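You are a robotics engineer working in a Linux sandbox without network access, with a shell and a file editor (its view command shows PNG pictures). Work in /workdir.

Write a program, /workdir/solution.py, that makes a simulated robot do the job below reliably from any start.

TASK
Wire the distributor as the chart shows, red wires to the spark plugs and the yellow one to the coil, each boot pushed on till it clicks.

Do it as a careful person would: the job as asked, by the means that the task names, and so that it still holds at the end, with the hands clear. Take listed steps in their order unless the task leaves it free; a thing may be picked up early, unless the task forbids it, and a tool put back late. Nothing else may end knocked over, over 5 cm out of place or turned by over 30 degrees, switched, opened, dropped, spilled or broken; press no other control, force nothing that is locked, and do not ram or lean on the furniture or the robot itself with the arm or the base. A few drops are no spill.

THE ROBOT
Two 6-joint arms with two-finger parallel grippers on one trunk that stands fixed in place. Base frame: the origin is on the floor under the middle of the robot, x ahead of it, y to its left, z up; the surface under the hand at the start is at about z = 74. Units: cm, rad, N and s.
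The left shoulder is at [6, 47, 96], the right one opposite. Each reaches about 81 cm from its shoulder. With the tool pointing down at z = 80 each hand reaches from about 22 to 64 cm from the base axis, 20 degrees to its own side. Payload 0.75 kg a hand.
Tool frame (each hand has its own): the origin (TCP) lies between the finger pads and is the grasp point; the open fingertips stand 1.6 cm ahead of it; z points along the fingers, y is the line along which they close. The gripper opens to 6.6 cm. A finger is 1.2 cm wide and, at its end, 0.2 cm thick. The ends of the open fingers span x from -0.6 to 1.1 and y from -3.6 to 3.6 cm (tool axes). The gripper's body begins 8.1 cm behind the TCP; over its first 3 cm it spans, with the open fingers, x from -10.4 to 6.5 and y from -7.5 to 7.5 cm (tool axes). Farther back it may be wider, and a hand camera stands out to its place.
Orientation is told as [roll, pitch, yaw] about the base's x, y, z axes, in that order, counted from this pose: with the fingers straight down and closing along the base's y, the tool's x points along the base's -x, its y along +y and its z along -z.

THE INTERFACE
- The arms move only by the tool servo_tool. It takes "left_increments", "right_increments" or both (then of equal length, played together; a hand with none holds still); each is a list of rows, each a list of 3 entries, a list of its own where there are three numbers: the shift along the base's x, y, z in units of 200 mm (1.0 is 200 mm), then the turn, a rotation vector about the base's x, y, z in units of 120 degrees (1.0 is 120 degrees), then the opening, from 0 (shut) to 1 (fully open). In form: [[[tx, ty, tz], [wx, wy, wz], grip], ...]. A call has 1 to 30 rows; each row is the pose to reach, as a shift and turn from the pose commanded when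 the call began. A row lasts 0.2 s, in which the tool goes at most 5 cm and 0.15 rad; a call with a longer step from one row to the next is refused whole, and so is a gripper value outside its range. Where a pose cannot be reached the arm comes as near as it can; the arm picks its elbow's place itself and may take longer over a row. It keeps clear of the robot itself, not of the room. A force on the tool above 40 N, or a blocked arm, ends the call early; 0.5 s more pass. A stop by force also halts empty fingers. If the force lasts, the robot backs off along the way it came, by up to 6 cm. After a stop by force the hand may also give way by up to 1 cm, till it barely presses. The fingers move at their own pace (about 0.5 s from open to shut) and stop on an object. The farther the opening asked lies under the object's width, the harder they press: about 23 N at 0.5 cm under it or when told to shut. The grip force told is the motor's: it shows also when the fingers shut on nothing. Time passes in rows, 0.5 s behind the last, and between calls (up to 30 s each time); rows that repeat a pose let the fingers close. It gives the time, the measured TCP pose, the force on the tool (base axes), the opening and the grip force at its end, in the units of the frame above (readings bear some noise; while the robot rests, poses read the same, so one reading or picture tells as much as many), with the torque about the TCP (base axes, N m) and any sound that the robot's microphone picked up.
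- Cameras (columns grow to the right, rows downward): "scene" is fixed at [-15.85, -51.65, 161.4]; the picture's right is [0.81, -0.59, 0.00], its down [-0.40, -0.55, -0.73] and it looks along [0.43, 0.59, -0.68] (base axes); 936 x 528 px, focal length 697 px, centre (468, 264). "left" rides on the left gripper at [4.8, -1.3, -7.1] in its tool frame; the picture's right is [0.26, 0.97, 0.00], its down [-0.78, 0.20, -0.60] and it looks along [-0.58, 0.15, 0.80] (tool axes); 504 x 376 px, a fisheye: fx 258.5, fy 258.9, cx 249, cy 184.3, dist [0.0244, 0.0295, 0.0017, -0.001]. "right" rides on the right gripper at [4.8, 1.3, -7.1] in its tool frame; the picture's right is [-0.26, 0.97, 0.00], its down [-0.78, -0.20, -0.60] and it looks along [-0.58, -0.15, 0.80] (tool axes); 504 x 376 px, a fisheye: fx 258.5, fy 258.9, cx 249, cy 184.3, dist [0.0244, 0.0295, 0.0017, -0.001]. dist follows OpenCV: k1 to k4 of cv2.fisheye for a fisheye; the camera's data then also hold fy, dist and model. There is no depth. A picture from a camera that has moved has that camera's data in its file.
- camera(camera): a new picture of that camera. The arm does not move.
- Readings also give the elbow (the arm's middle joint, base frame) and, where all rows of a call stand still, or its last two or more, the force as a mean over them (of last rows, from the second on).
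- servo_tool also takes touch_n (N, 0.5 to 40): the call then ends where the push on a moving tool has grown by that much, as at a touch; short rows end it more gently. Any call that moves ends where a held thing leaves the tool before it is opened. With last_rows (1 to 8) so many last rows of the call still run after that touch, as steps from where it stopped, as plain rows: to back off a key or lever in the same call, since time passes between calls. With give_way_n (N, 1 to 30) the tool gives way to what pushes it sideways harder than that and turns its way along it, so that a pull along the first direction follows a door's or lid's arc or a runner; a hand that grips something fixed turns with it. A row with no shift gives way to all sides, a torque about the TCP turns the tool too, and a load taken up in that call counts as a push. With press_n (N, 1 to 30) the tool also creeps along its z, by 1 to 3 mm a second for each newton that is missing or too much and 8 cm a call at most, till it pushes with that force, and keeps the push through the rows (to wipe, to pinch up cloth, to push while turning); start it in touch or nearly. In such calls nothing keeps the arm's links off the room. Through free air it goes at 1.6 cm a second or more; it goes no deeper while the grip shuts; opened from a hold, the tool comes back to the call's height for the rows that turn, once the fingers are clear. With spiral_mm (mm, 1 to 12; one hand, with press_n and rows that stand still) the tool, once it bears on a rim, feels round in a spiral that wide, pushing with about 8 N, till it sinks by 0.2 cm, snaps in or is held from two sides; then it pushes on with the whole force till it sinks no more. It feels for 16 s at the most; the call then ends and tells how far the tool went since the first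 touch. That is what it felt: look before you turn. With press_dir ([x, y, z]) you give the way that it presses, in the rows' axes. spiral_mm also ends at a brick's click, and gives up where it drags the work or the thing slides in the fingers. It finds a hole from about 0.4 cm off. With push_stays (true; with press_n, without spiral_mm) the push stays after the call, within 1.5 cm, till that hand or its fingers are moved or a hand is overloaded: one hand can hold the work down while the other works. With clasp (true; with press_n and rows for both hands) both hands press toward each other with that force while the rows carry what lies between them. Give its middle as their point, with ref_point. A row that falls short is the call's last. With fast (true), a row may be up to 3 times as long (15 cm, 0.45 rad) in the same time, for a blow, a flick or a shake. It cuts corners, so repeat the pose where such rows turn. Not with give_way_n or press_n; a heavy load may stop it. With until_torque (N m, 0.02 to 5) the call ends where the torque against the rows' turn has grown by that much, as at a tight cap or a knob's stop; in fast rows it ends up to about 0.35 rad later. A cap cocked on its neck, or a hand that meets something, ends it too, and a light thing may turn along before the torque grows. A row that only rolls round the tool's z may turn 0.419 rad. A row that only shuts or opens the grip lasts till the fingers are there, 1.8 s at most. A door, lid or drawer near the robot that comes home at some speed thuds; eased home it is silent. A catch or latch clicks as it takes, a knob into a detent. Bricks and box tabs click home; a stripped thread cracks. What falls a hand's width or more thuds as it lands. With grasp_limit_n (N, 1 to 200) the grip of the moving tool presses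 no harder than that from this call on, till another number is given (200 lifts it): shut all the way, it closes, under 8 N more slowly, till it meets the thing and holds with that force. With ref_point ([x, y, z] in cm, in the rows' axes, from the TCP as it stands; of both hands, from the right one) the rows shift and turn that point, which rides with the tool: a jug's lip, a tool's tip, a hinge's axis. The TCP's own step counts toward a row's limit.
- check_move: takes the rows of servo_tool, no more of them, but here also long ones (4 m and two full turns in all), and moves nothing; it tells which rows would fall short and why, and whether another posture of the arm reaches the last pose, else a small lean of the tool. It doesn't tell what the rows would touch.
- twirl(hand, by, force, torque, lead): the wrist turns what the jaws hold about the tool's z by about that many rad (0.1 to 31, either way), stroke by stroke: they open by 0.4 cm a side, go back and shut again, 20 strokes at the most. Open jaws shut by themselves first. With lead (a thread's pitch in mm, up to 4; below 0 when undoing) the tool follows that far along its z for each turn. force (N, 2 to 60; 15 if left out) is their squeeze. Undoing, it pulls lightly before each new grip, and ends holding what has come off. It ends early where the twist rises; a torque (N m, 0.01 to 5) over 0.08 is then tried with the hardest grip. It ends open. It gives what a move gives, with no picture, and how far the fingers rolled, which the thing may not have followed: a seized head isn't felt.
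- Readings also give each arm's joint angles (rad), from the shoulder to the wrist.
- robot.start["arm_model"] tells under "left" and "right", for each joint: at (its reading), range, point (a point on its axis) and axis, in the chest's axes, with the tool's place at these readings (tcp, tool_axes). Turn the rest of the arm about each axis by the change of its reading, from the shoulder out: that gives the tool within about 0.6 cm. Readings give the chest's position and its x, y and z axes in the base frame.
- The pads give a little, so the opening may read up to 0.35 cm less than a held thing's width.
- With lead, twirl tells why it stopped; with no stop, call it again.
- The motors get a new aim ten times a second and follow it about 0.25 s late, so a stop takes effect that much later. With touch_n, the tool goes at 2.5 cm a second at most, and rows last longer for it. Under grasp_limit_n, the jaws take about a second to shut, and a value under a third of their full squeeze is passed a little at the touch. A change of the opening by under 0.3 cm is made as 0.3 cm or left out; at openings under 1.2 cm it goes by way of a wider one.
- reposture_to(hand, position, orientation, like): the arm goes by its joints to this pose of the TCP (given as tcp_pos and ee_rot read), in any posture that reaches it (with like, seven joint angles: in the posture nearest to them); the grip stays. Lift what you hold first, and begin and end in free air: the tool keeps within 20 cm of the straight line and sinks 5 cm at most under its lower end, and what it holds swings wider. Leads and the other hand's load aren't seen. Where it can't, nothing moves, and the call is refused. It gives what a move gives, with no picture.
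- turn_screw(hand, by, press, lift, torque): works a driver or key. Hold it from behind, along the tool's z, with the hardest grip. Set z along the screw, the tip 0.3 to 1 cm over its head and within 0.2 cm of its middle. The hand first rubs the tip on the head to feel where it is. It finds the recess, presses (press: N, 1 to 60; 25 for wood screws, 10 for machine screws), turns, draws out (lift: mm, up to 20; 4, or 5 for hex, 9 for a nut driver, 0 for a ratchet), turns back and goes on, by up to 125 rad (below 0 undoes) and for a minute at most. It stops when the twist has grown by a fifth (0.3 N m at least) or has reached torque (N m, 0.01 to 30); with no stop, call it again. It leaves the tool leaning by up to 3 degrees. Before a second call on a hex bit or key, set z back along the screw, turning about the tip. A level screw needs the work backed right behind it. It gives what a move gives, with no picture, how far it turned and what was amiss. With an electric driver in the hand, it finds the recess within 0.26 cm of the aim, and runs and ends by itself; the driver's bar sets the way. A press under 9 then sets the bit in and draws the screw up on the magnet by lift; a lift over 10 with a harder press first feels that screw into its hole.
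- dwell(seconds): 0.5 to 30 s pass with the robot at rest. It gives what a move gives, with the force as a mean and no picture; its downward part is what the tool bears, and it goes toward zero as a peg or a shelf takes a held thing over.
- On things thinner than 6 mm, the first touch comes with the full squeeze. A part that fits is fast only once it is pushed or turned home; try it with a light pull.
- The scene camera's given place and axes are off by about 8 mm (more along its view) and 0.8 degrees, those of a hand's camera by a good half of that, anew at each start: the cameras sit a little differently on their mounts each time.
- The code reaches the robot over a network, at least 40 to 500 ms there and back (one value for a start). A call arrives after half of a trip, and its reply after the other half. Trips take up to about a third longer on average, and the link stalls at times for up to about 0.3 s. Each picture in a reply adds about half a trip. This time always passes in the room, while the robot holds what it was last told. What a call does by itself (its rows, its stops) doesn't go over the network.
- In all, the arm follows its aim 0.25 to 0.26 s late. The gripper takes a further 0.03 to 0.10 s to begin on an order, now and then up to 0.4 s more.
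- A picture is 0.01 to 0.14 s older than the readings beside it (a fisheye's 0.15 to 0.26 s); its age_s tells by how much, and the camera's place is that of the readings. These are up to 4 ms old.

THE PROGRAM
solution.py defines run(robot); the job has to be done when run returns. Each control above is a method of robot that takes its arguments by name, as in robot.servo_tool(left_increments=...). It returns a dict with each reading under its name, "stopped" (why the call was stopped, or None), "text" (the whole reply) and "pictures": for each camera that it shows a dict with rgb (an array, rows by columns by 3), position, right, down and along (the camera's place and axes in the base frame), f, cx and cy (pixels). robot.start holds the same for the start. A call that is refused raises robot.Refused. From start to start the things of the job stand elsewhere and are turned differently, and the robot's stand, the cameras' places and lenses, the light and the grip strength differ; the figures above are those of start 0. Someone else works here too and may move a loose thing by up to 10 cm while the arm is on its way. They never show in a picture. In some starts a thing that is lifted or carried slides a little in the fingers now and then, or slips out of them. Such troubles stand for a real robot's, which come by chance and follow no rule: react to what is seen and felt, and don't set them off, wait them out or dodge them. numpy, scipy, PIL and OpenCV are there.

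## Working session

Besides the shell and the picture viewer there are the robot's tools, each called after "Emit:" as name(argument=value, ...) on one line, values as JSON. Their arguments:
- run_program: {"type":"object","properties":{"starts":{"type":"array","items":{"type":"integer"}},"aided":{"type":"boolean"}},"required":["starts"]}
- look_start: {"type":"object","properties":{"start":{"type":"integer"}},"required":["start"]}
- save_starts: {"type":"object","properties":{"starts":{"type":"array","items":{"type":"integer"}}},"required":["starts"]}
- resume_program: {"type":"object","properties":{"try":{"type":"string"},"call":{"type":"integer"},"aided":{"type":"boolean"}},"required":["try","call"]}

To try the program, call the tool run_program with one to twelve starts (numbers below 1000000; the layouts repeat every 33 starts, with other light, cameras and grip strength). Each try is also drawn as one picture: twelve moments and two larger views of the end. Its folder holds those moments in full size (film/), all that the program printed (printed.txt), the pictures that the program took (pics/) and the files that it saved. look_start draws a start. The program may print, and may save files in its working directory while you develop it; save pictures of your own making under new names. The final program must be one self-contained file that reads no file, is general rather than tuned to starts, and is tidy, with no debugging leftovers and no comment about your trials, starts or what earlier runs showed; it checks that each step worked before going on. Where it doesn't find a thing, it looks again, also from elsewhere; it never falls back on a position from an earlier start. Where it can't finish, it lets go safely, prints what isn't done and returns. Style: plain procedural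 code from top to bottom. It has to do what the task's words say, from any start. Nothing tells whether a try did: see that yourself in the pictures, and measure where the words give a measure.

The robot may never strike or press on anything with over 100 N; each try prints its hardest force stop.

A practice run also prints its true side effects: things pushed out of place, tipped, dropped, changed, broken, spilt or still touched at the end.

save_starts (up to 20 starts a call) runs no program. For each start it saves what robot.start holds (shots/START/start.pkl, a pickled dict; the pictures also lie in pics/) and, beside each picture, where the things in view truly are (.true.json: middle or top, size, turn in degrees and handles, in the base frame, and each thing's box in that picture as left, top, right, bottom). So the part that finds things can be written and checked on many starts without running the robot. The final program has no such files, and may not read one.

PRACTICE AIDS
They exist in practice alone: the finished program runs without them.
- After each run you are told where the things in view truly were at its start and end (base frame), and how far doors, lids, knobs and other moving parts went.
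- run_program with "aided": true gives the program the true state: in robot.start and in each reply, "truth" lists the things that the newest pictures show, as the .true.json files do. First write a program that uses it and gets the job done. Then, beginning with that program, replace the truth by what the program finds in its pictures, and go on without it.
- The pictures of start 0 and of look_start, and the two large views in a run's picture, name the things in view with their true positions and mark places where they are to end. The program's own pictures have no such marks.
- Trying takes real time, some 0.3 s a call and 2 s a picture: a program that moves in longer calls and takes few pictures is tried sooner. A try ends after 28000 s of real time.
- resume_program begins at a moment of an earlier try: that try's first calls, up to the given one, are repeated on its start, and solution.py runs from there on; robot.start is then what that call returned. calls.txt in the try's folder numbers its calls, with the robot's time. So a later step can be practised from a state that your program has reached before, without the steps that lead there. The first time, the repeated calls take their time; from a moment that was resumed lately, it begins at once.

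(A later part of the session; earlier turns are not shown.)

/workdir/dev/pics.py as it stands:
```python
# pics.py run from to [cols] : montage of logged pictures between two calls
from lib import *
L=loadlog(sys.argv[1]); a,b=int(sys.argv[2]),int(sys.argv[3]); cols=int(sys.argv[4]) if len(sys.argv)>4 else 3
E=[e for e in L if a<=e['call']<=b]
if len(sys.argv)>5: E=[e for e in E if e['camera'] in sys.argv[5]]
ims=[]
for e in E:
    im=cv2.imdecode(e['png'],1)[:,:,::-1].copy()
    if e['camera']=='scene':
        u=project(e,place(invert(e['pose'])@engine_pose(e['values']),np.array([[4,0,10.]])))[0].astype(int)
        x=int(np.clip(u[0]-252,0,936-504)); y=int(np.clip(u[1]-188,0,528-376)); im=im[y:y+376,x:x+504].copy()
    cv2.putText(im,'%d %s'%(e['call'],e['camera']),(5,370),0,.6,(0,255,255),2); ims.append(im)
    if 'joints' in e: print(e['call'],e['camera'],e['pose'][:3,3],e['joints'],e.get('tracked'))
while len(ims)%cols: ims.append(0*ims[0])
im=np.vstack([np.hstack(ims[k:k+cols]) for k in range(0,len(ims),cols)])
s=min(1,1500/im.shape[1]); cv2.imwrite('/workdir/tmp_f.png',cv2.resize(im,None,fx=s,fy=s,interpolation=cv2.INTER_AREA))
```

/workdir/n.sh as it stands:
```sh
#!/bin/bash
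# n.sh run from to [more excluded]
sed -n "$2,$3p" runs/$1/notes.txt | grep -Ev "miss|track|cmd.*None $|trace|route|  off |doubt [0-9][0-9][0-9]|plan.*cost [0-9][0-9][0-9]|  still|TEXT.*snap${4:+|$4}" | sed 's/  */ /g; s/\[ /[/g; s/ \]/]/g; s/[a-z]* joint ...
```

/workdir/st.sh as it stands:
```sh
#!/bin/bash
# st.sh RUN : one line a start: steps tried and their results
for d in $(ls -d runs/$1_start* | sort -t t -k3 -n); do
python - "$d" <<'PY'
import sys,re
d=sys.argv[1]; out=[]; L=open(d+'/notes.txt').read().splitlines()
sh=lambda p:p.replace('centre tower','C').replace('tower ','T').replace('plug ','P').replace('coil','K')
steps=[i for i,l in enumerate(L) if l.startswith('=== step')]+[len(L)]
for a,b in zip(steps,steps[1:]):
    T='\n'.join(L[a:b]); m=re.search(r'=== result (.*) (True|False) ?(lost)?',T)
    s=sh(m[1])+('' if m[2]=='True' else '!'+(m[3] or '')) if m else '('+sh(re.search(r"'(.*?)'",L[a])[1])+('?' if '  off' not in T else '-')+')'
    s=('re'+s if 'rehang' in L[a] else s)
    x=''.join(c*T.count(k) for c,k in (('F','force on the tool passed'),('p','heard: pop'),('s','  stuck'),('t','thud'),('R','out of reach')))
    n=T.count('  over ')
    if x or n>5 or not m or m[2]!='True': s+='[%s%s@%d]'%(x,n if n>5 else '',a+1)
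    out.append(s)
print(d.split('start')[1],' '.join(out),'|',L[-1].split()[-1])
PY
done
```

Emit:
run_program(starts=[200,201,202,203,204,205,206,207], aided=true)

```text
start 200: the program ran to its end; ended at 781 s after 432 calls; force stops 0; side effects: none; picture: runs/032_start200/film.png
truly, at the start (base frame, cm): red plug wire middle [40.3, 31.5, 74.4]; red boot middle [25.8, 27.5, 74.9], turned -84.0 degrees; red boot middle [55.5, 30.8, 74.9], turned -83.0 degrees; red plug wire middle [41.1, 38.5, 74.4]; red boot middle [27.1, 32.7, 74.9], turned -77.0 degrees; red boot middle [56.1, 39.5, 74.9], turned -77.0 degrees; red plug wire middle [42.8, 45.5, 74.4]; red boot middle [28.0, 42.4, 74.9], turned -87.0 degrees; red boot middle [57.8, 43.8, 74.9], turned -87.0 degrees; red plug wire middle [48.6, -12.5, 74.4]; red boot middle [33.5, -11.3, 74.9], turned -85.0 degrees; red boot middle [63.2, -8.7, 74.9], turned -85.0 degrees; yellow coil wire middle [40.5, -23.2, 74.4]; yellow boot middle [26.7, -17.2, 74.9], turned -104.0 degrees; yellow boot middle [55.6, -24.5, 74.9], turned -104.0 degrees; wiring chart middle [74.0, 40.2, 87.3], turned -84.0 degrees
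truly, at the end (base frame, cm): red plug wire middle [39.9, 12.1, 93.6]; red boot middle [33.9, 7.4, 86.9], turned -66.0 degrees; red boot middle [47.7, 14.0, 85.5], turned 41.0 degrees; red plug wire middle [39.6, 19.3, 93.3]; red boot middle [33.9, 12.6, 86.9], turned -74.0 degrees; red boot middle [47.7, 22.0, 85.5], turned -25.0 degrees; red plug wire middle [43.3, 9.0, 94.6]; red boot middle [39.1, 12.6, 86.9], turned 166.0 degrees; red boot middle [47.7, 6.0, 85.5], turned -15.0 degrees; red plug wire middle [42.9, 2.0, 94.3]; red boot middle [39.1, 7.4, 86.9], turned -90.0 degrees; red boot middle [47.7, -2.0, 85.5], turned 111.0 degrees; yellow coil wire middle [37.6, 4.6, 95.9]; yellow boot middle [36.5, 10.0, 88.1], turned -43.0 degrees; yellow boot middle [36.0, -2.5, 87.9], turned 124.0 degrees

start 201: the program ran to its end; ended at 1610 s after 670 calls; force stops 1, the hardest at 40 N; side effects: none; picture: runs/032_start201/film.png
truly, at the start (base frame, cm): red plug wire middle [37.9, 40.7, 74.4]; red boot middle [22.9, 39.8, 74.9], turned -96.0 degrees; red boot middle [52.5, 36.8, 74.9], turned -96.0 degrees; red plug wire middle [36.0, 46.1, 74.4]; red boot middle [21.1, 44.0, 74.9], turned -91.0 degrees; red boot middle [50.9, 43.4, 74.9], turned -91.0 degrees; red plug wire middle [36.5, 55.3, 74.4]; red boot middle [21.4, 54.1, 74.9], turned -95.0 degrees; red boot middle [51.1, 51.7, 74.9], turned -95.0 degrees; red plug wire middle [44.2, -9.9, 74.4]; red boot middle [29.3, -7.8, 74.9], turned -89.0 degrees; red boot middle [59.1, -7.1, 74.9], turned -89.0 degrees; yellow coil wire middle [37.7, -21.4, 74.4]; yellow boot middle [22.9, -24.4, 74.9], turned -69.0 degrees; yellow boot middle [50.8, -13.9, 74.9], turned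 -69.0 degrees; float middle [40.0, -77.5, 75.4], turned -90.0 degrees
truly, at the end (base frame, cm): red plug wire middle [38.5, 14.4, 94.6]; red boot middle [42.7, 11.0, 85.5], turned -44.0 degrees; red boot middle [34.1, 17.6, 86.9], turned 127.0 degrees; red plug wire middle [34.9, 17.8, 93.5]; red boot middle [28.9, 12.4, 86.9], turned -84.0 degrees; red boot middle [42.7, 19.0, 85.5], turned -15.0 degrees; red plug wire middle [35.4, 23.2, 93.6]; red boot middle [28.9, 17.6, 86.9], turned -86.0 degrees; red boot middle [42.7, 27.0, 85.5], turned 52.0 degrees; red plug wire middle [38.2, 7.4, 94.3]; red boot middle [34.2, 12.6, 87.0], turned -84.0 degrees; red boot middle [42.7, 3.0, 85.5], turned 146.0 degrees; yellow coil wire middle [34.6, 9.0, 87.3]; yellow boot middle [31.4, 15.0, 88.1], turned 120.0 degrees; yellow boot middle [36.9, -0.2, 77.4], turned 44.0 degrees
Not done: no boot on the coil

start 202: the program ran to its end; ended at 934 s after 420 calls; force stops 0; side effects: none; picture: runs/032_start202/film.png
truly, at the start (base frame, cm): red plug wire middle [49.3, 35.3, 74.4]; red boot middle [34.3, 34.1, 74.9], turned -95.0 degrees; red boot middle [64.0, 31.8, 74.9], turned -95.0 degrees; red plug wire middle [47.3, 42.2, 74.4]; red boot middle [32.3, 41.2, 74.9], turned -96.0 degrees; red boot middle [62.0, 38.3, 74.9], turned -96.0 degrees; red plug wire middle [48.1, 51.6, 74.4]; red boot middle [33.9, 46.6, 74.9], turned -80.0 degrees; red boot middle [63.2, 51.9, 74.9], turned -80.0 degrees; red plug wire middle [53.8, -15.2, 74.4]; red boot middle [39.1, -11.4, 74.9], turned -95.0 degrees; red boot middle [68.8, -14.0, 74.9], turned -95.0 degrees; yellow coil wire middle [50.3, -19.7, 74.4]; yellow boot middle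 [35.4, -16.9, 74.9], turned -92.0 degrees; yellow boot middle [65.2, -17.7, 74.9], turned -92.0 degrees
truly, at the end (base frame, cm): red plug wire middle [44.7, 12.7, 93.4]; red boot middle [38.9, 7.4, 86.9], turned -67.0 degrees; red boot middle [52.7, 14.0, 85.6], turned -12.0 degrees; red plug wire middle [47.0, 7.8, 94.1]; red boot middle [52.8, 5.8, 85.6], turned -38.0 degrees; red boot middle [44.2, 12.6, 86.9], turned 41.0 degrees; red plug wire middle [44.6, 19.1, 93.3]; red boot middle [38.9, 12.6, 86.9], turned -71.0 degrees; red boot middle [52.7, 22.0, 85.5], turned -14.0 degrees; red plug wire middle [48.0, 2.0, 94.3]; red boot middle [44.1, 7.4, 86.9], turned -45.0 degrees; red boot middle [52.8, -2.0, 85.5], turned 161.0 degrees; yellow coil wire middle [41.0, 4.0, 96.2]; yellow boot middle [41.5, 10.1, 88.1], turned -93.0 degrees; yellow boot middle [41.0, -2.5, 87.9], turned 108.0 degrees

start 203: the program ran to its end; ended at 917 s after 442 calls; force stops 0; side effects: none; picture: runs/032_start203/film.png
truly, at the start (base frame, cm): red plug wire middle [36.0, 35.1, 74.4]; red boot middle [20.9, 34.6, 74.9], turned -97.0 degrees; red boot middle [50.5, 30.7, 74.9], turned -98.0 degrees; red plug wire middle [35.8, 42.4, 74.4]; red boot middle [21.1, 39.1, 74.9], turned -86.0 degrees; red boot middle [50.8, 41.0, 74.9], turned -86.0 degrees; red plug wire middle [34.9, 52.1, 74.4]; red boot middle [19.8, 51.3, 74.9], turned -96.0 degrees; red boot middle [49.5, 48.1, 74.9], turned -96.0 degrees; red plug wire middle [36.7, -14.0, 74.4]; red boot middle [21.7, -11.9, 74.9], turned -89.0 degrees; red boot middle [51.5, -11.2, 74.9], turned -89.0 degrees; yellow coil wire middle [40.3, -25.4, 74.4]; yellow boot middle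 [25.4, -27.9, 74.9], turned -71.0 degrees; yellow boot middle [53.6, -18.4, 74.9], turned -71.0 degrees; wiring chart middle [69.4, 45.0, 87.3], turned -83.0 degrees
truly, at the end (base frame, cm): red plug wire middle [38.5, 9.3, 94.6]; red boot middle [42.7, 6.0, 85.5], turned -57.0 degrees; red boot middle [34.1, 12.6, 86.9], turned 116.0 degrees; red plug wire middle [35.4, 18.4, 93.6]; red boot middle [28.9, 12.6, 86.9], turned -135.0 degrees; red boot middle [42.7, 22.0, 85.5], turned -11.0 degrees; red plug wire middle [35.9, 11.1, 94.0]; red boot middle [28.9, 7.4, 86.9], turned -132.0 degrees; red boot middle [42.7, 14.1, 85.5], turned 27.0 degrees; red plug wire middle [37.1, 1.2, 94.0]; red boot middle [34.1, 7.4, 87.0], turned -95.0 degrees; red boot middle [42.7, -2.0, 85.5], turned 165.0 degrees; yellow coil wire middle [32.5, 3.4, 96.1]; yellow boot middle [31.5, 10.0, 88.1], turned -86.0 degrees; yellow boot middle [31.0, -2.5, 87.9], turned 79.0 degrees; wiring chart middle [69.4, 45.0, 87.3], turned -83.0 degrees

start 204: the program ran to its end; ended at 1023 s after 468 calls; force stops 0; side effects: none; picture: runs/032_start204/film.png
truly, at the start (base frame, cm): red plug wire middle [40.3, 36.8, 74.4]; red boot middle [25.4, 34.5, 74.9], turned -90.0 degrees; red boot middle [55.2, 34.4, 74.9], turned -90.0 degrees; red plug wire middle [42.0, 42.4, 74.4]; red boot middle [27.0, 40.5, 74.9], turned -92.0 degrees; red boot middle [56.8, 39.4, 74.9], turned -92.0 degrees; red plug wire middle [40.7, 52.6, 74.4]; red boot middle [26.9, 46.5, 74.9], turned -75.0 degrees; red boot middle [55.7, 54.0, 74.9], turned -75.0 degrees; red plug wire middle [53.3, -14.1, 74.4]; red boot middle [38.2, -14.2, 74.9], turned -80.0 degrees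; red boot middle [67.6, -9.1, 74.9], turned -80.0 degrees; yellow coil wire middle [42.8, -22.3, 74.4]; yellow boot middle [28.4, -17.8, 74.9], turned -98.0 degrees; yellow boot middle [57.9, -22.0, 74.9], turned -98.0 degrees
truly, at the end (base frame, cm): red plug wire middle [43.7, -13.0, 78.4]; red boot middle [46.3, -0.9, 85.7], turned 167.0 degrees; red boot middle [33.5, -22.2, 75.1], turned 129.0 degrees; red plug wire middle [42.8, 8.6, 94.5]; red boot middle [39.1, 12.7, 86.9], turned 142.0 degrees; red boot middle [47.7, 6.0, 85.5], turned -25.0 degrees; red plug wire middle [39.7, 12.8, 93.4]; red boot middle [33.9, 7.4, 86.9], turned -74.0 degrees; red boot middle [47.7, 14.1, 85.5], turned -11.0 degrees; red plug wire middle [43.6, 2.1, 94.4]; red boot middle [39.1, 7.5, 86.9], turned -72.0 degrees; red boot middle [47.8, -2.0, 85.5], turned 122.0 degrees; yellow coil wire middle [35.6, 3.8, 96.2]; yellow boot middle [36.5, 10.0, 88.1], turned -88.0 degrees; yellow boot middle [36.0, -2.5, 87.9], turned 116.0 degrees
Not done: no boot on the tower 1
Not done: no boot on the plug 1

start 205: the program ran to its end; ended at 1074 s after 491 calls; force stops 1, the hardest at 40 N; side effects: none; picture: runs/032_start205/film.png
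truly, at the start (base frame, cm): red plug wire middle [35.1, 40.8, 74.4]; red boot middle [20.5, 37.0, 74.9], turned -84.0 degrees; red boot middle [50.2, 39.9, 74.9], turned -84.0 degrees; red plug wire middle [35.4, 48.8, 74.4]; red boot middle [20.6, 45.8, 74.9], turned -88.0 degrees; red boot middle [50.4, 47.0, 74.9], turned -88.0 degrees; red plug wire middle [37.0, 57.2, 74.4]; red boot middle [22.2, 54.6, 74.9], turned -89.0 degrees; red boot middle [52.0, 55.1, 74.9], turned -89.0 degrees; red plug wire middle [37.6, -12.0, 74.4]; red boot middle [22.7, -9.7, 74.9], turned -90.0 degrees; red boot middle [52.5, -9.5, 74.9], turned -90.0 degrees; yellow coil wire middle [37.6, -19.5, 74.4]; yellow boot middle [22.5, -18.7, 74.9], turned -84.0 degrees; yellow boot middle [52.1, -15.5, 74.9], turned -84.0 degrees
truly, at the end (base frame, cm): red plug wire middle [38.7, 14.5, 94.6]; red boot middle [42.8, 11.0, 85.5], turned -45.0 degrees; red boot middle [34.1, 17.6, 86.9], turned 121.0 degrees; red plug wire middle [35.6, 23.1, 93.6]; red boot middle [28.9, 17.6, 86.9], turned -81.0 degrees; red boot middle [42.7, 27.0, 85.5], turned 69.0 degrees; red plug wire middle [35.1, 17.6, 93.6]; red boot middle [28.9, 12.4, 86.9], turned -84.0 degrees; red boot middle [42.7, 18.9, 85.5], turned -26.0 degrees; red plug wire middle [38.9, 10.3, 93.4]; red boot middle [34.1, 12.5, 87.0], turned 49.0 degrees; red boot middle [42.7, 3.0, 85.5], turned 152.0 degrees; yellow coil wire middle [33.7, 9.8, 95.4]; yellow boot middle [31.5, 15.0, 88.1], turned -13.0 degrees; yellow boot middle [31.0, 2.5, 87.9], turned 113.0 degrees; wiring chart middle [68.4, 51.5, 87.3], turned -88.0 degrees

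start 206: the program ran to its end; ended at 967 s after 464 calls; force stops 0; side effects: none; picture: runs/032_start206/film.png
truly, at the start (base frame, cm): red plug wire middle [44.6, 36.1, 74.4]; red boot middle [29.9, 32.8, 74.9], turned -86.0 degrees; red boot middle [59.6, 34.7, 74.9], turned -86.0 degrees; red plug wire middle [47.0, 40.6, 74.4]; red boot middle [32.2, 37.4, 74.9], turned -87.0 degrees; red boot middle [62.0, 39.0, 74.9], turned -87.0 degrees; red plug wire middle [49.2, 51.4, 74.4]; red boot middle [34.5, 54.5, 74.9], turned -111.0 degrees; red boot middle [62.2, 43.7, 74.9], turned -111.0 degrees; red plug wire middle [47.5, -15.0, 74.4]; red boot middle [32.5, -13.7, 74.9], turned -86.0 degrees; red boot middle [62.2, -11.4, 74.9], turned -86.0 degrees; yellow coil wire middle [49.2, -23.0, 74.4]; yellow boot middle [34.3, -25.3, 74.9], turned -72.0 degrees; yellow boot middle [62.6, -16.0, 74.9], turned -72.0 degrees
truly, at the end (base frame, cm): red plug wire middle [44.8, 12.6, 93.5]; red boot middle [38.9, 7.4, 86.9], turned -71.0 degrees; red boot middle [52.7, 14.0, 85.5], turned 0.0 degrees; red plug wire middle [46.0, 8.2, 93.8]; red boot middle [52.6, 6.0, 85.6], turned -21.0 degrees; red boot middle [44.1, 12.6, 86.9], turned 20.0 degrees; red plug wire middle [45.5, 18.2, 93.7]; red boot middle [38.9, 12.6, 86.9], turned -140.0 degrees; red boot middle [52.7, 22.0, 85.5], turned -1.0 degrees; red plug wire middle [48.0, 1.9, 94.3]; red boot middle [44.1, 7.4, 86.9], turned -65.0 degrees; red boot middle [52.7, -2.0, 85.5], turned 143.0 degrees; yellow coil wire middle [40.5, 4.1, 96.2]; yellow boot middle [41.5, 10.1, 88.1], turned -97.0 degrees; yellow boot middle [41.0, -2.5, 87.9], turned 112.0 degrees

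start 207: the program ran to its end; ended at 1013 s after 506 calls; force stops 0; side effects: none; picture: runs/032_start207/film.png
truly, at the start (base frame, cm): red plug wire middle [46.1, 29.0, 74.4]; red boot middle [31.3, 26.5, 74.9], turned -90.0 degrees; red boot middle [61.1, 26.7, 74.9], turned -90.0 degrees; red plug wire middle [45.5, 36.3, 74.4]; red boot middle [30.5, 35.2, 74.9], turned -95.0 degrees; red boot middle [60.2, 32.6, 74.9], turned -95.0 degrees; red plug wire middle [45.4, 40.8, 74.4]; red boot middle [30.3, 40.3, 74.9], turned -97.0 degrees; red boot middle [59.8, 36.5, 74.9], turned -97.0 degrees; red plug wire middle [45.1, -20.2, 74.4]; red boot middle [30.4, -16.5, 74.9], turned -95.0 degrees; red boot middle [60.1, -19.1, 74.9], turned -95.0 degrees; yellow coil wire middle [46.2, -31.3, 74.4]; yellow boot middle [31.1, -32.3, 74.9], turned -77.0 degrees; yellow boot middle [60.1, -25.5, 74.9], turned -77.0 degrees
truly, at the end (base frame, cm): red plug wire middle [44.6, 7.7, 93.3]; red boot middle [38.9, 2.3, 86.9], turned -68.0 degrees; red boot middle [52.8, 9.0, 85.5], turned -21.0 degrees; red plug wire middle [44.9, 14.8, 93.0]; red boot middle [52.7, 17.0, 85.5], turned -20.0 degrees; red boot middle [39.0, 7.6, 86.9], turned -52.0 degrees; red plug wire middle [51.8, 3.9, 93.1]; red boot middle [52.8, 0.9, 85.6], turned -179.0 degrees; red boot middle [44.3, 7.7, 87.0], turned 23.0 degrees; red plug wire middle [47.3, -3.8, 94.0]; red boot middle [44.2, 2.5, 86.9], turned -80.0 degrees; red boot middle [52.7, -7.0, 85.6], turned -172.0 degrees; yellow coil wire middle [39.8, -1.2, 95.9]; yellow boot middle [41.5, 5.1, 88.1], turned -98.0 degrees; yellow boot middle [41.0, -7.6, 88.0], turned 137.0 degrees
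```

```bash
cd /workdir && ./st.sh 032 | sort -n; grep -n "put down" runs/032_*/notes.txt
```

```text
200 P3 T3 T4 P4 K C T2![ss24@557] T2 P2 T1 P1 | 432
201 P3 T3 T4 P4 K[8@394] (C-)[@515] (C-)[@541] (C-)[@582] reK[p@603] C![p@681] C (K?)[@877] re(C?)[FF@956] (K?)[@983] reC[p@1078] (K-)[@1151] (K?)[@1176] reC[p@1248] (K-)[@1323] (K-)[@1345] T2 P2 T1 P1 | 670
202 T3 P3 T4![p@224] T3 P4 T4 K[R@607] C T2 P2 T1 P1 | 420
203 P3 T3 T4 P4 C K T2!lost[t@543] aside aside P2 T2 P1 T1 | 442
204 T3!lost[R@60] P3 T3 T4 P4 K C T2 P2 (T1-)[@785] down aside (T1?)[@1032] (T1?)[@1086] (T1?)[@1169] (T1?)[@1242] (T1?)[@1310] | 468
205 P3 T3 T4!lost[t@220] P4 (T4?)[@400] re(P4?)[FF@489] (T4?)[@516] reP4[p@605] T4 K C T2 P2 T1 P1 | 491
206 T3 P3 T4![p@224] T3 T4 P4 K C T2!lost[24@690] T2 P2 P1 T1 | 464
207 T3!lost[ssst10@61] T3 P3 (T4-)[@473] P4 T4 K C T2[t@846] P2 T1 (P1?)[@1070] reT1[p@1145] P1 | 506
runs/032_start201/notes.txt:751:  put down -4.0 -31.0 0.0 cost -6.4
runs/032_start204/notes.txt:925:  put down -4.0 -26.0 0.0 cost -6.4
```

```bash
cd /workdir && W=175 ./n.sh 032_start204 785 1100 "push|option.*doubt [6-9][0-9]|plan.*cost [6-9][0-9]" | head -90
```

```text
=== step ['tower 1', 'plug 1'] call 296
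 option [41.74 20.5 76.45 -0.05 -0.98 -0.17] doubt 1.1 fit 0.99  TRUE [40.8, 21.2, 76.8] y164 t100
 option [41.75 20.19 76.35 -0.04 -0.98 -0.2] doubt 1.1 fit 1.00  TRUE [40.8, 21.2, 76.8] y164 t100
 option [41.92 20.36 76.32 -0.03 -0.98 -0.2] doubt 1.1 fit 0.99  TRUE [40.8, 21.2, 76.8] y164 t100
 option [44.51 -9.55 75.65 -0.17 0.93 -0.32] doubt 21.9 fit 0.91  TRUE [44.0, -9.3, 76.5] y-159 t97
 plan right [44.51 -9.55 75.65 -0.17 0.93 -0.32] cost 40.9 slant 100 depth 1.0 skew -14 roll 300 gap 0.24
 option [44.76 -8.49 74.78 -0.23 0.97 -0.04] doubt 21.8 fit 0.98  TRUE [44.0, -9.3, 76.5] y-159 t97
 plan right [44.76 -8.49 74.78 -0.23 0.97 -0.04] cost 54.4 slant 100 depth 1.0 skew -14 roll 300 gap 0.10
 plan right [44.51 -9.55 75.65 -0.17 0.93 -0.32] cost 40.8 slant 100 depth 1.0 skew -14 roll 300 gap 0.24
 again [44.43 -9.68 76.45 -0.23 0.95 -0.05] surprise 2.6 fit 0.97 lying 16.7 TRUE [44.0, -9.3, 76.5] y-159 t97
 plan right [44.43 -9.68 76.45 -0.23 0.95 -0.05] cost 53.0 slant 100 depth 1.0 roll 60 gap 0.15
=== step ['tower 1', 'plug 1'] call 309
 option [41.91 20.1 75.89 -0.05 -0.99 -0.15] doubt 1.0 fit 0.99  TRUE [40.8, 21.2, 76.8] y164 t100
 option [41.9 20. 76.2 -0.02 -0.98 -0.19] doubt 1.0 fit 0.96  TRUE [40.8, 21.2, 76.8] y164 t100
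 option [42.21 20.03 75.97 -0.04 -0.98 -0.18] doubt 1.0 fit 0.96  TRUE [40.8, 21.2, 76.8] y164 t100
 option [44.08 -9.96 78.23 -0.3 0.74 0.6] doubt 34.0 fit 0.85  TRUE [44.0, -9.3, 76.5] y-159 t97
 plan right [44.08 -9.96 78.23 -0.3 0.74 0.6] cost 34.9 slant 63 depth 1.0 roll 10 gap 0.49
 plan right [44.08 -9.96 78.23 -0.3 0.74 0.6] cost 23.5 slant 70 depth 0.3 roll 10 gap 1.29
 option [44.38 -9.74 76.62 -0.15 0.96 -0.23] doubt 21.9 fit 0.99  TRUE [44.0, -9.3, 76.5] y-159 t97
 plan right [44.38 -9.74 76.62 -0.15 0.96 -0.23] cost 43.5 slant 100 depth 1.0 skew -14 roll 300 gap 0.23
 plan right [44.08 -9.96 78.23 -0.3 0.74 0.6] cost 23.5 slant 70 depth 0.3 roll 10 gap 1.29
 again [44.41 -9.69 76.55 -0.23 0.84 0.14] surprise 7.9 fit 0.96 lying 18.8 TRUE [44.0, -9.3, 76.5] y-159 t97
 plan right [44.41 -9.69 76.55 -0.23 0.84 0.14] cost 26.0 slant 100 depth 1.0 roll 10 gap 0.94
 again [44.4 -9.69 76.54 -0.22 0.88 -0.] surprise 2.9 fit 0.96 lying 25.5 TRUE [44.0, -9.3, 76.5] y-159 t97
 again [44.39 -9.7 76.54 -0.23 0.92 -0.01] surprise 0.5 fit 0.97 lying 25.2 TRUE [44.0, -9.3, 76.5] y-159 t97
 held mouth [1.52 -0.07 0.73] axis [-0.98 0.01 0.21] fit 0.99 w 1.71 world [44.47 -9.57 76.5 -0.25 0.97 -0.04] TRUE [44.0, -9.3, 76.6] y-157 t97
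 grip costs []
 put down -4.0 -26.0 0.0 cost -6.4
=== result down True
=== step ['tower 1', 'plug 1'] call 337
 plan left [39.43 0.03 92.92 0.13 -0.48 0.87] cost 36.8 slant 47 depth 0.7 roll 20 gap 2.10
 plan left [39.43 0.03 92.92 0.13 -0.48 0.87] cost 14.7 slant 40 depth 1.0 roll 330 gap 1.52
 plan left [39.43 0.03 92.92 0.13 -0.48 0.87] cost 35.4 slant 55 depth 1.0 roll 330 gap 1.54
 plan right [39.43 0.03 92.92 0.13 -0.48 0.87] cost 57.9 slant 47 depth 0.3 roll 320 gap 1.29
 plan right [39.43 0.03 92.92 0.13 -0.48 0.87] cost 26.8 slant 55 depth 1.0 roll 170 gap 0.80
 option [33.91 -16.7 75.15 0.91 0.26 0.33] doubt 22.6 fit 0.98  TRUE [33.7, -16.5, 75.4] y109 t75
 plan right [33.91 -16.7 75.15 0.91 0.26 0.33] cost 48.1 slant 55 depth 1.0 roll 290 gap 0.41
 plan right [33.91 -16.7 75.15 0.91 0.26 0.33] cost 37.5 slant 70 depth 1.0 roll 290 gap 0.48
 option [47.29 2.95 83.03 -0.22 -0.97 -0.12] doubt 39.8 fit 0.81  TRUE [46.6, 3.2, 83.2] y164 t99
 option [47.34 3.43 83.69 -0.1 0.05 0.99] doubt 55.7 fit 0.72  TRUE [46.6, 3.2, 83.2] y164 t99
 plan right [33.91 -16.7 75.15 0.91 0.26 0.33] cost 37.5 slant 70 depth 1.0 roll 290 gap 0.48
 again [34. -16.77 75.39 0.91 0.28 0.29] surprise 0.2 fit 0.97 lying 6.0 TRUE [33.7, -16.5, 75.4] y109 t75
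 plan right [34. -16.77 75.39 0.91 0.28 0.29] cost 37.4 slant 55 depth 1.0 roll 290 gap 0.40
 again [34.2 -17.28 75.17 0.89 0.41 0.14] surprise 14.3 fit 0.94 lying 2.4 TRUE [33.9, -17.1, 75.0] y119 t87
 again [34.29 -17.72 75.1 0.87 0.47 0.14] surprise 4.7 fit 0.93 lying 2.5 TRUE [34.0, -17.5, 75.0] y128 t86
 again [34.29 -17.81 75.03 0.87 0.48 0.14] surprise 0.2 fit 0.96 lying 2.4 TRUE [34.0, -17.6, 74.9] y122 t88
 held mouth [1.37 -0.02 1.91] axis [-0.81 -0.01 -0.59] fit 1.00 w 1.60 world [34.27 -17.79 74.93 0.89 0.45 0.05] TRUE [33.9, -17.5, 74.9] y122 t88
 grip costs []
=== result aside True
=== step ['tower 1', 'plug 1'] call 366
 option [33.58 -22.35 74.53 0.81 0.58 0.07] doubt 23.2 fit 0.98  TRUE [33.5, -22.2, 75.1] y129 t84
 plan right [33.58 -22.35 74.53 0.81 0.58 0.07] cost 48.0 slant 55 depth 1.0 roll 290 gap 0.38
 option [33.75 -22.46 74.71 0.81 0.58 -0.05] doubt 23.2 fit 0.96  TRUE [33.5, -22.2, 75.1] y129 t84
 plan right [33.75 -22.46 74.71 0.81 0.58 -0.05] cost 50.7 slant 55 depth 1.0 roll 290 gap 0.37
=== step ['tower 1', 'plug 1'] call 387
```

```bash
cd /workdir && python dev/pics.py 032_start204 295 375 4 scene >/dev/null
```

```text
(no output)
```

View /workdir/tmp_f.png

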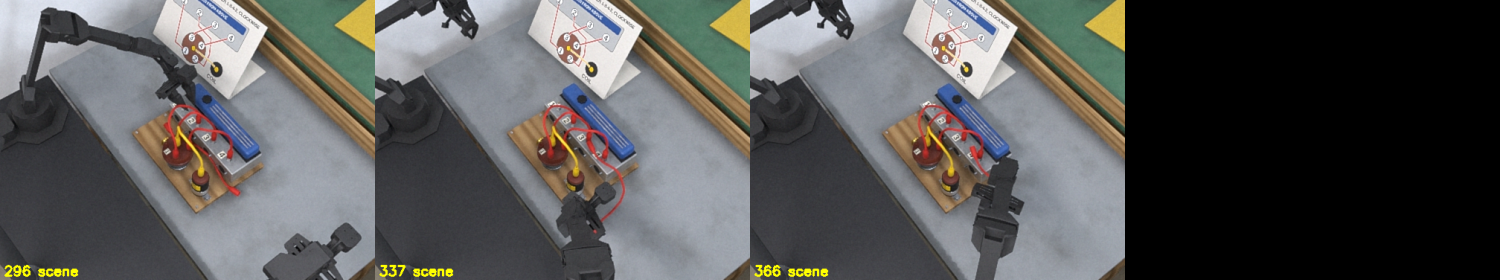

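```bash
cd /workdir && W=165 ./n.sh 032_start201 430 1345 "push|option.*doubt [3-9][0-9]|plan.*cost [6-9][0-9]|held mouth|  over|cmd|again" | head -100
```

```text
 grip costs [8.8 8.82]
 seat coil spin 90 cost 8.8
 upright 0.0 -30.0 16.0 0.55 cost -4.9 snag 0.0
 held: not seen
 seat coil spin 100 cost 9.9
=== result coil True 
=== step ['centre tower'] call 199
 option [42.48 16.69 84.41 -0.03 -0.16 0.99] doubt 0.6 fit 0.91  TRUE [42.0, 16.8, 84.0] y163 t31
 plan left [42.48 16.69 84.41 -0.03 -0.16 0.99] cost 12.5 slant 47 depth 1.0 roll 350 gap 0.32
 option [42.32 16.46 84.34 -0.08 -0.35 0.93] doubt 0.5 fit 0.97  TRUE [42.0, 16.8, 84.0] y163 t31
 plan left [42.32 16.46 84.34 -0.08 -0.35 0.93] cost 7.4 slant 55 depth 1.0 roll 10 gap 0.40
 moved? [(([41.63, 14.88, 90.88, -0.53, -0.08, 0.84]), 203), (([41.4 , 14.95, 91.03, -0.56, -0.06, 0.86]), 203), (([40.38, 14.98, 93. , -0.46, -0. , 0.59]), 273), ((
=== step ['centre tower'] call 207
 option [42.07 17.32 84.99 -0.12 -0.02 0.99] doubt 13.8 fit 0.90  TRUE [42.0, 16.8, 84.0] y163 t31
 plan left [42.07 17.32 84.99 -0.12 -0.02 0.99] cost 13.4 slant 40 depth 1.0 roll 310 gap 0.64
 option [42.55 15.43 83.25 0.22 -0.05 0.97] doubt 21.3 fit 0.85  TRUE [42.0, 16.8, 84.0] y163 t31
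 option [37.41 18.58 87.54 -0.37 -0.09 0.93] doubt 14.3 fit 0.79  TRUE [34.1, 17.6, 86.9] y127 t1
 plan left [37.41 18.58 87.54 -0.37 -0.09 0.93] cost 4.2 slant 47 depth 1.0 roll 320 gap 1.23
 plan left [42.73 16.15 84.06 0.14 -0.35 0.83] cost 7.6 slant 55 depth 1.0 roll 20 gap 0.49
 moved? [(([42.43, 17.33, 89.43, -0.24, -0.1 , 0.63]), 661), (([42.29, 17.38, 89.48, -0.39, -0.04, 0.91]), 667), (([41.6 , 18.18, 90.56, -0.28, -0.26, 0.63]), 754), 
=== step ['centre tower'] call 220
 option [28.77 -5.17 91.32 0.39 0.87 -0.28] doubt 0.0 fit 0.94  TRUE [31.0, 2.5, 87.9] y142 t1
 plan left [28.77 -5.17 91.32 0.39 0.87 -0.28] cost 17.2 slant 55 depth 1.0 roll 50 gap 0.42
 moved? [] TRUE [31.0, 2.5, 87.9] y142 t1
=== step rehang ['coil'] call 227
 plan right cost 29.4
 TEXT 242  heard: pop
 seat coil spin 100 cost 21.2
 upright 0.0 -30.0 16.0 0.55 cost -4.9 snag 0.0
=== result coil True 
=== step ['centre tower'] call 263
 option [24.86 8.46 102.51 0.59 -0.8 -0.12] doubt 28.4 fit 0.69  TRUE [31.1, 2.4, 88.0] y-4 t6
 option [47.47 -12.73 77.8 -0.25 0.21 0.95] doubt 0.0 fit 0.98  TRUE [47.0, -12.8, 78.7] y99 t21
 plan right [47.47 -12.73 77.8 -0.25 0.21 0.95] cost 20.9 slant 55 depth 0.3 roll 80 gap 1.73
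 plan right [47.39 -13.33 78.67 -0.26 0.22 0.93] cost 14.0 slant 63 depth 1.0 roll 80 gap 1.74
 grip costs [2.65 2.92]
 seat centre tower spin 100 cost 2.7
 TEXT 294  heard: pop
 put down -4.0 -31.0 0.0 cost -6.4
=== result centre tower False 
=== check 1 {'tower 3': 1.0, 'plug 3': 1.0, 'tower 4': 1.0, 'plug 4': 1.0, 'coil': 0.0}
=== step ['centre tower', 'coil'] call 307
 option [29.72 -16.38 75.31 0.86 0.06 0.5] doubt 3.1 fit 0.99  TRUE [29.4, -16.2, 75.8] y68 t59
 plan right [29.72 -16.38 75.31 0.86 0.06 0.5] cost 26.5 slant 55 depth 1.0 roll 290 gap 0.41
 plan right [29.72 -16.38 75.31 0.86 0.06 0.5] cost 30.1 slant 47 depth 1.0 roll 290 gap 0.39
 option [29.86 -16.52 76.04 0.88 0.04 -0.47] doubt 3.8 fit 0.85  TRUE [29.4, -16.2, 75.8] y68 t59
 plan right [29.86 -16.52 76.04 0.88 0.04 -0.47] cost 26.4 slant 55 depth 1.0 roll 290 gap 0.45
 plan right [29.86 -16.52 76.04 0.88 0.04 -0.47] cost 29.3 slant 47 depth 1.0 roll 290 gap 0.43
 plan right [29.72 -16.38 75.31 0.86 0.06 0.5] cost 26.5 slant 55 depth 1.0 roll 290 gap 0.41
 plan right [29.83 -16.51 75.73 0.86 0.06 0.5] cost 28.1 slant 47 depth 1.0 roll 10 gap 0.80
 grip costs [26.41 26.34]
 seat centre tower spin 60 cost 26.4
 upright 6.0 -30.0 16.0 0.55 cost -4.6 snag 0.0
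=== result centre tower True 
=== step ['coil'] call 342
 option [37.38 10.3 81.68 0.74 0.6 0.3] doubt 26.2 fit 0.74  TRUE [42.7, 11.0, 85.5] y-44 t2
 option [38.16 7.67 83.45 -0.11 0.5 0.86] doubt 23.7 fit 0.72  TRUE [42.7, 11.0, 85.5] y-44 t2
 plan left [38.16 7.67 83.45 -0.11 0.5 0.86] cost 40.3 slant 55 depth 1.0 roll 30 gap 0.39
 plan right [38.16 7.67 83.45 -0.11 0.5 0.86] cost 40.3 slant 55 depth 1.0 roll 30 gap 0.39
 option [36.06 4.56 79.14 -0.15 0.35 0.93] doubt 9.8 fit 0.80  TRUE [34.3, 4.6, 77.6] y46 t60
 option [24.54 18.2 101.86 0.66 -0.73 -0.18] doubt 21.4 fit 0.73  TRUE [31.4, 15.0, 88.1] y110 t3
 plan right [24.54 18.2 101.86 0.66 -0.73 -0.18] cost 1.7 slant 47 depth 0.7 roll 280 gap 7.78
 option [35.42 2.9 78.68 -0.34 -0.4 0.85] doubt 29.6 fit 0.74  TRUE [34.3, 4.6, 77.6] y46 t60
=== check 0 {'tower 3': 0.8, 'plug 3': 1.0, 'tower 4': 0.8, 'plug 4': 1.0, 'centre tower': 1.0}
=== step rehang ['centre tower'] call 373
 plan right cost 10.3
 TEXT 386   stopped in row 8 (right hand): the force on the tool passed its limit at 40 N
=== step ['coil'] call 388
 option [35.63 4.21 79.15 -0.45 0.26 0.86] doubt 1.6 fit 0.93  TRUE [34.3, 4.6, 77.6] y47 t61
 option [16.7 22.8 74.6 0.79 -0.51 0.34] doubt 21.7 fit 0.73  TRUE [31.3, 14.9, 88.3] y109 t6
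 option [36.5 5.19 75.71 -0.37 -0.48 0.8] doubt 22.7 fit 0.77  TRUE [34.3, 4.6, 77.6] y47 t61
 option [34.4 3.43 75.94 -0.96 -0.1 -0.25] doubt 5.5 fit 0.91  TRUE [34.3, 4.6, 77.6] y47 t61
 option [37.75 11.03 82.18 0.19 -0.73 -0.65] doubt 10.4 fit 0.91  TRUE [42.7, 11.0, 85.5] y-44 t2
=== check 0 {'tower 3': 0.8, 'plug 3': 1.0, 'tower 4': 0.8, 'plug 4': 0.42, 'centre tower': 1.0}
=== step rehang ['centre tower'] call 426
 plan right cost 19.0
 TEXT 439  heard: pop | stops so far: 1, the hardest at 40 N
 seat centre tower spin 270 cost 10.3
 upright -5.0 -30.0 16.0 0.55 cost -4.7 snag 0.0
=== result centre tower True 
=== step ['coil'] call 459
 option [26.51 0.66 82.61 -0.33 0.24 0.91] doubt 17.5 fit 0.78  TRUE [26.9, 2.7, 77.8] y23 t47
 plan left [26.51 0.66 82.61 -0.33 0.24 0.91] cost 20.6 slant 40 depth 1.0 roll 70 gap 0.49
 plan right [26.51 0.66 82.61 -0.33 0.24 0.91] cost 5.4 slant 40 depth 1.0 roll 70 gap 0.49
 plan right [26.79 1.33 79.4 -0.37 0.33 0.82] cost 57.2 slant 40 depth 1.0 roll 40 gap -0.18
=== step ['coil'] call 467
 option [27.52 0.64 80.07 -0.26 0.06 0.96] doubt 18.5 fit 0.78  TRUE [26.9, 2.7, 77.8] y23 t47
=== check 0 {'tower 3': 0.89, 'plug 3': 1.0, 'tower 4': 0.67, 'plug 4': 1.0, 'centre tower': 1.0}
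=== step rehang ['centre tower'] call 497
 plan right cost 13.5
 TEXT 510  heard: pop | stops so far: 1, the hardest at 40 N
 seat centre tower spin 280 cost 5.9
 upright 0.0 -30.0 16.0 0.55 cost -4.9 snag 0.0
=== result centre tower True 
=== step ['coil'] call 532
 option [37.97 -1.77 79.13 -0.32 0.02 0.95] doubt 3.7 fit 0.88  TRUE [36.9, -0.2, 77.4] y43 t65
 plan right [37.97 -1.77 79.13 -0.32 0.02 0.95] cost 3.5 slant 47 depth 1.0 roll 130 gap 0.54
 plan right [37.26 -0.91 77.59 -0.65 0.49 0.41] cost 56.8 slant 55 depth 1.0 roll 40 gap -0.21
=== step ['coil'] call 539
```

```bash
cd /workdir && python dev/pics.py 032_start201 150 600 4 scene >/dev/null
```

```text
(no output)
```

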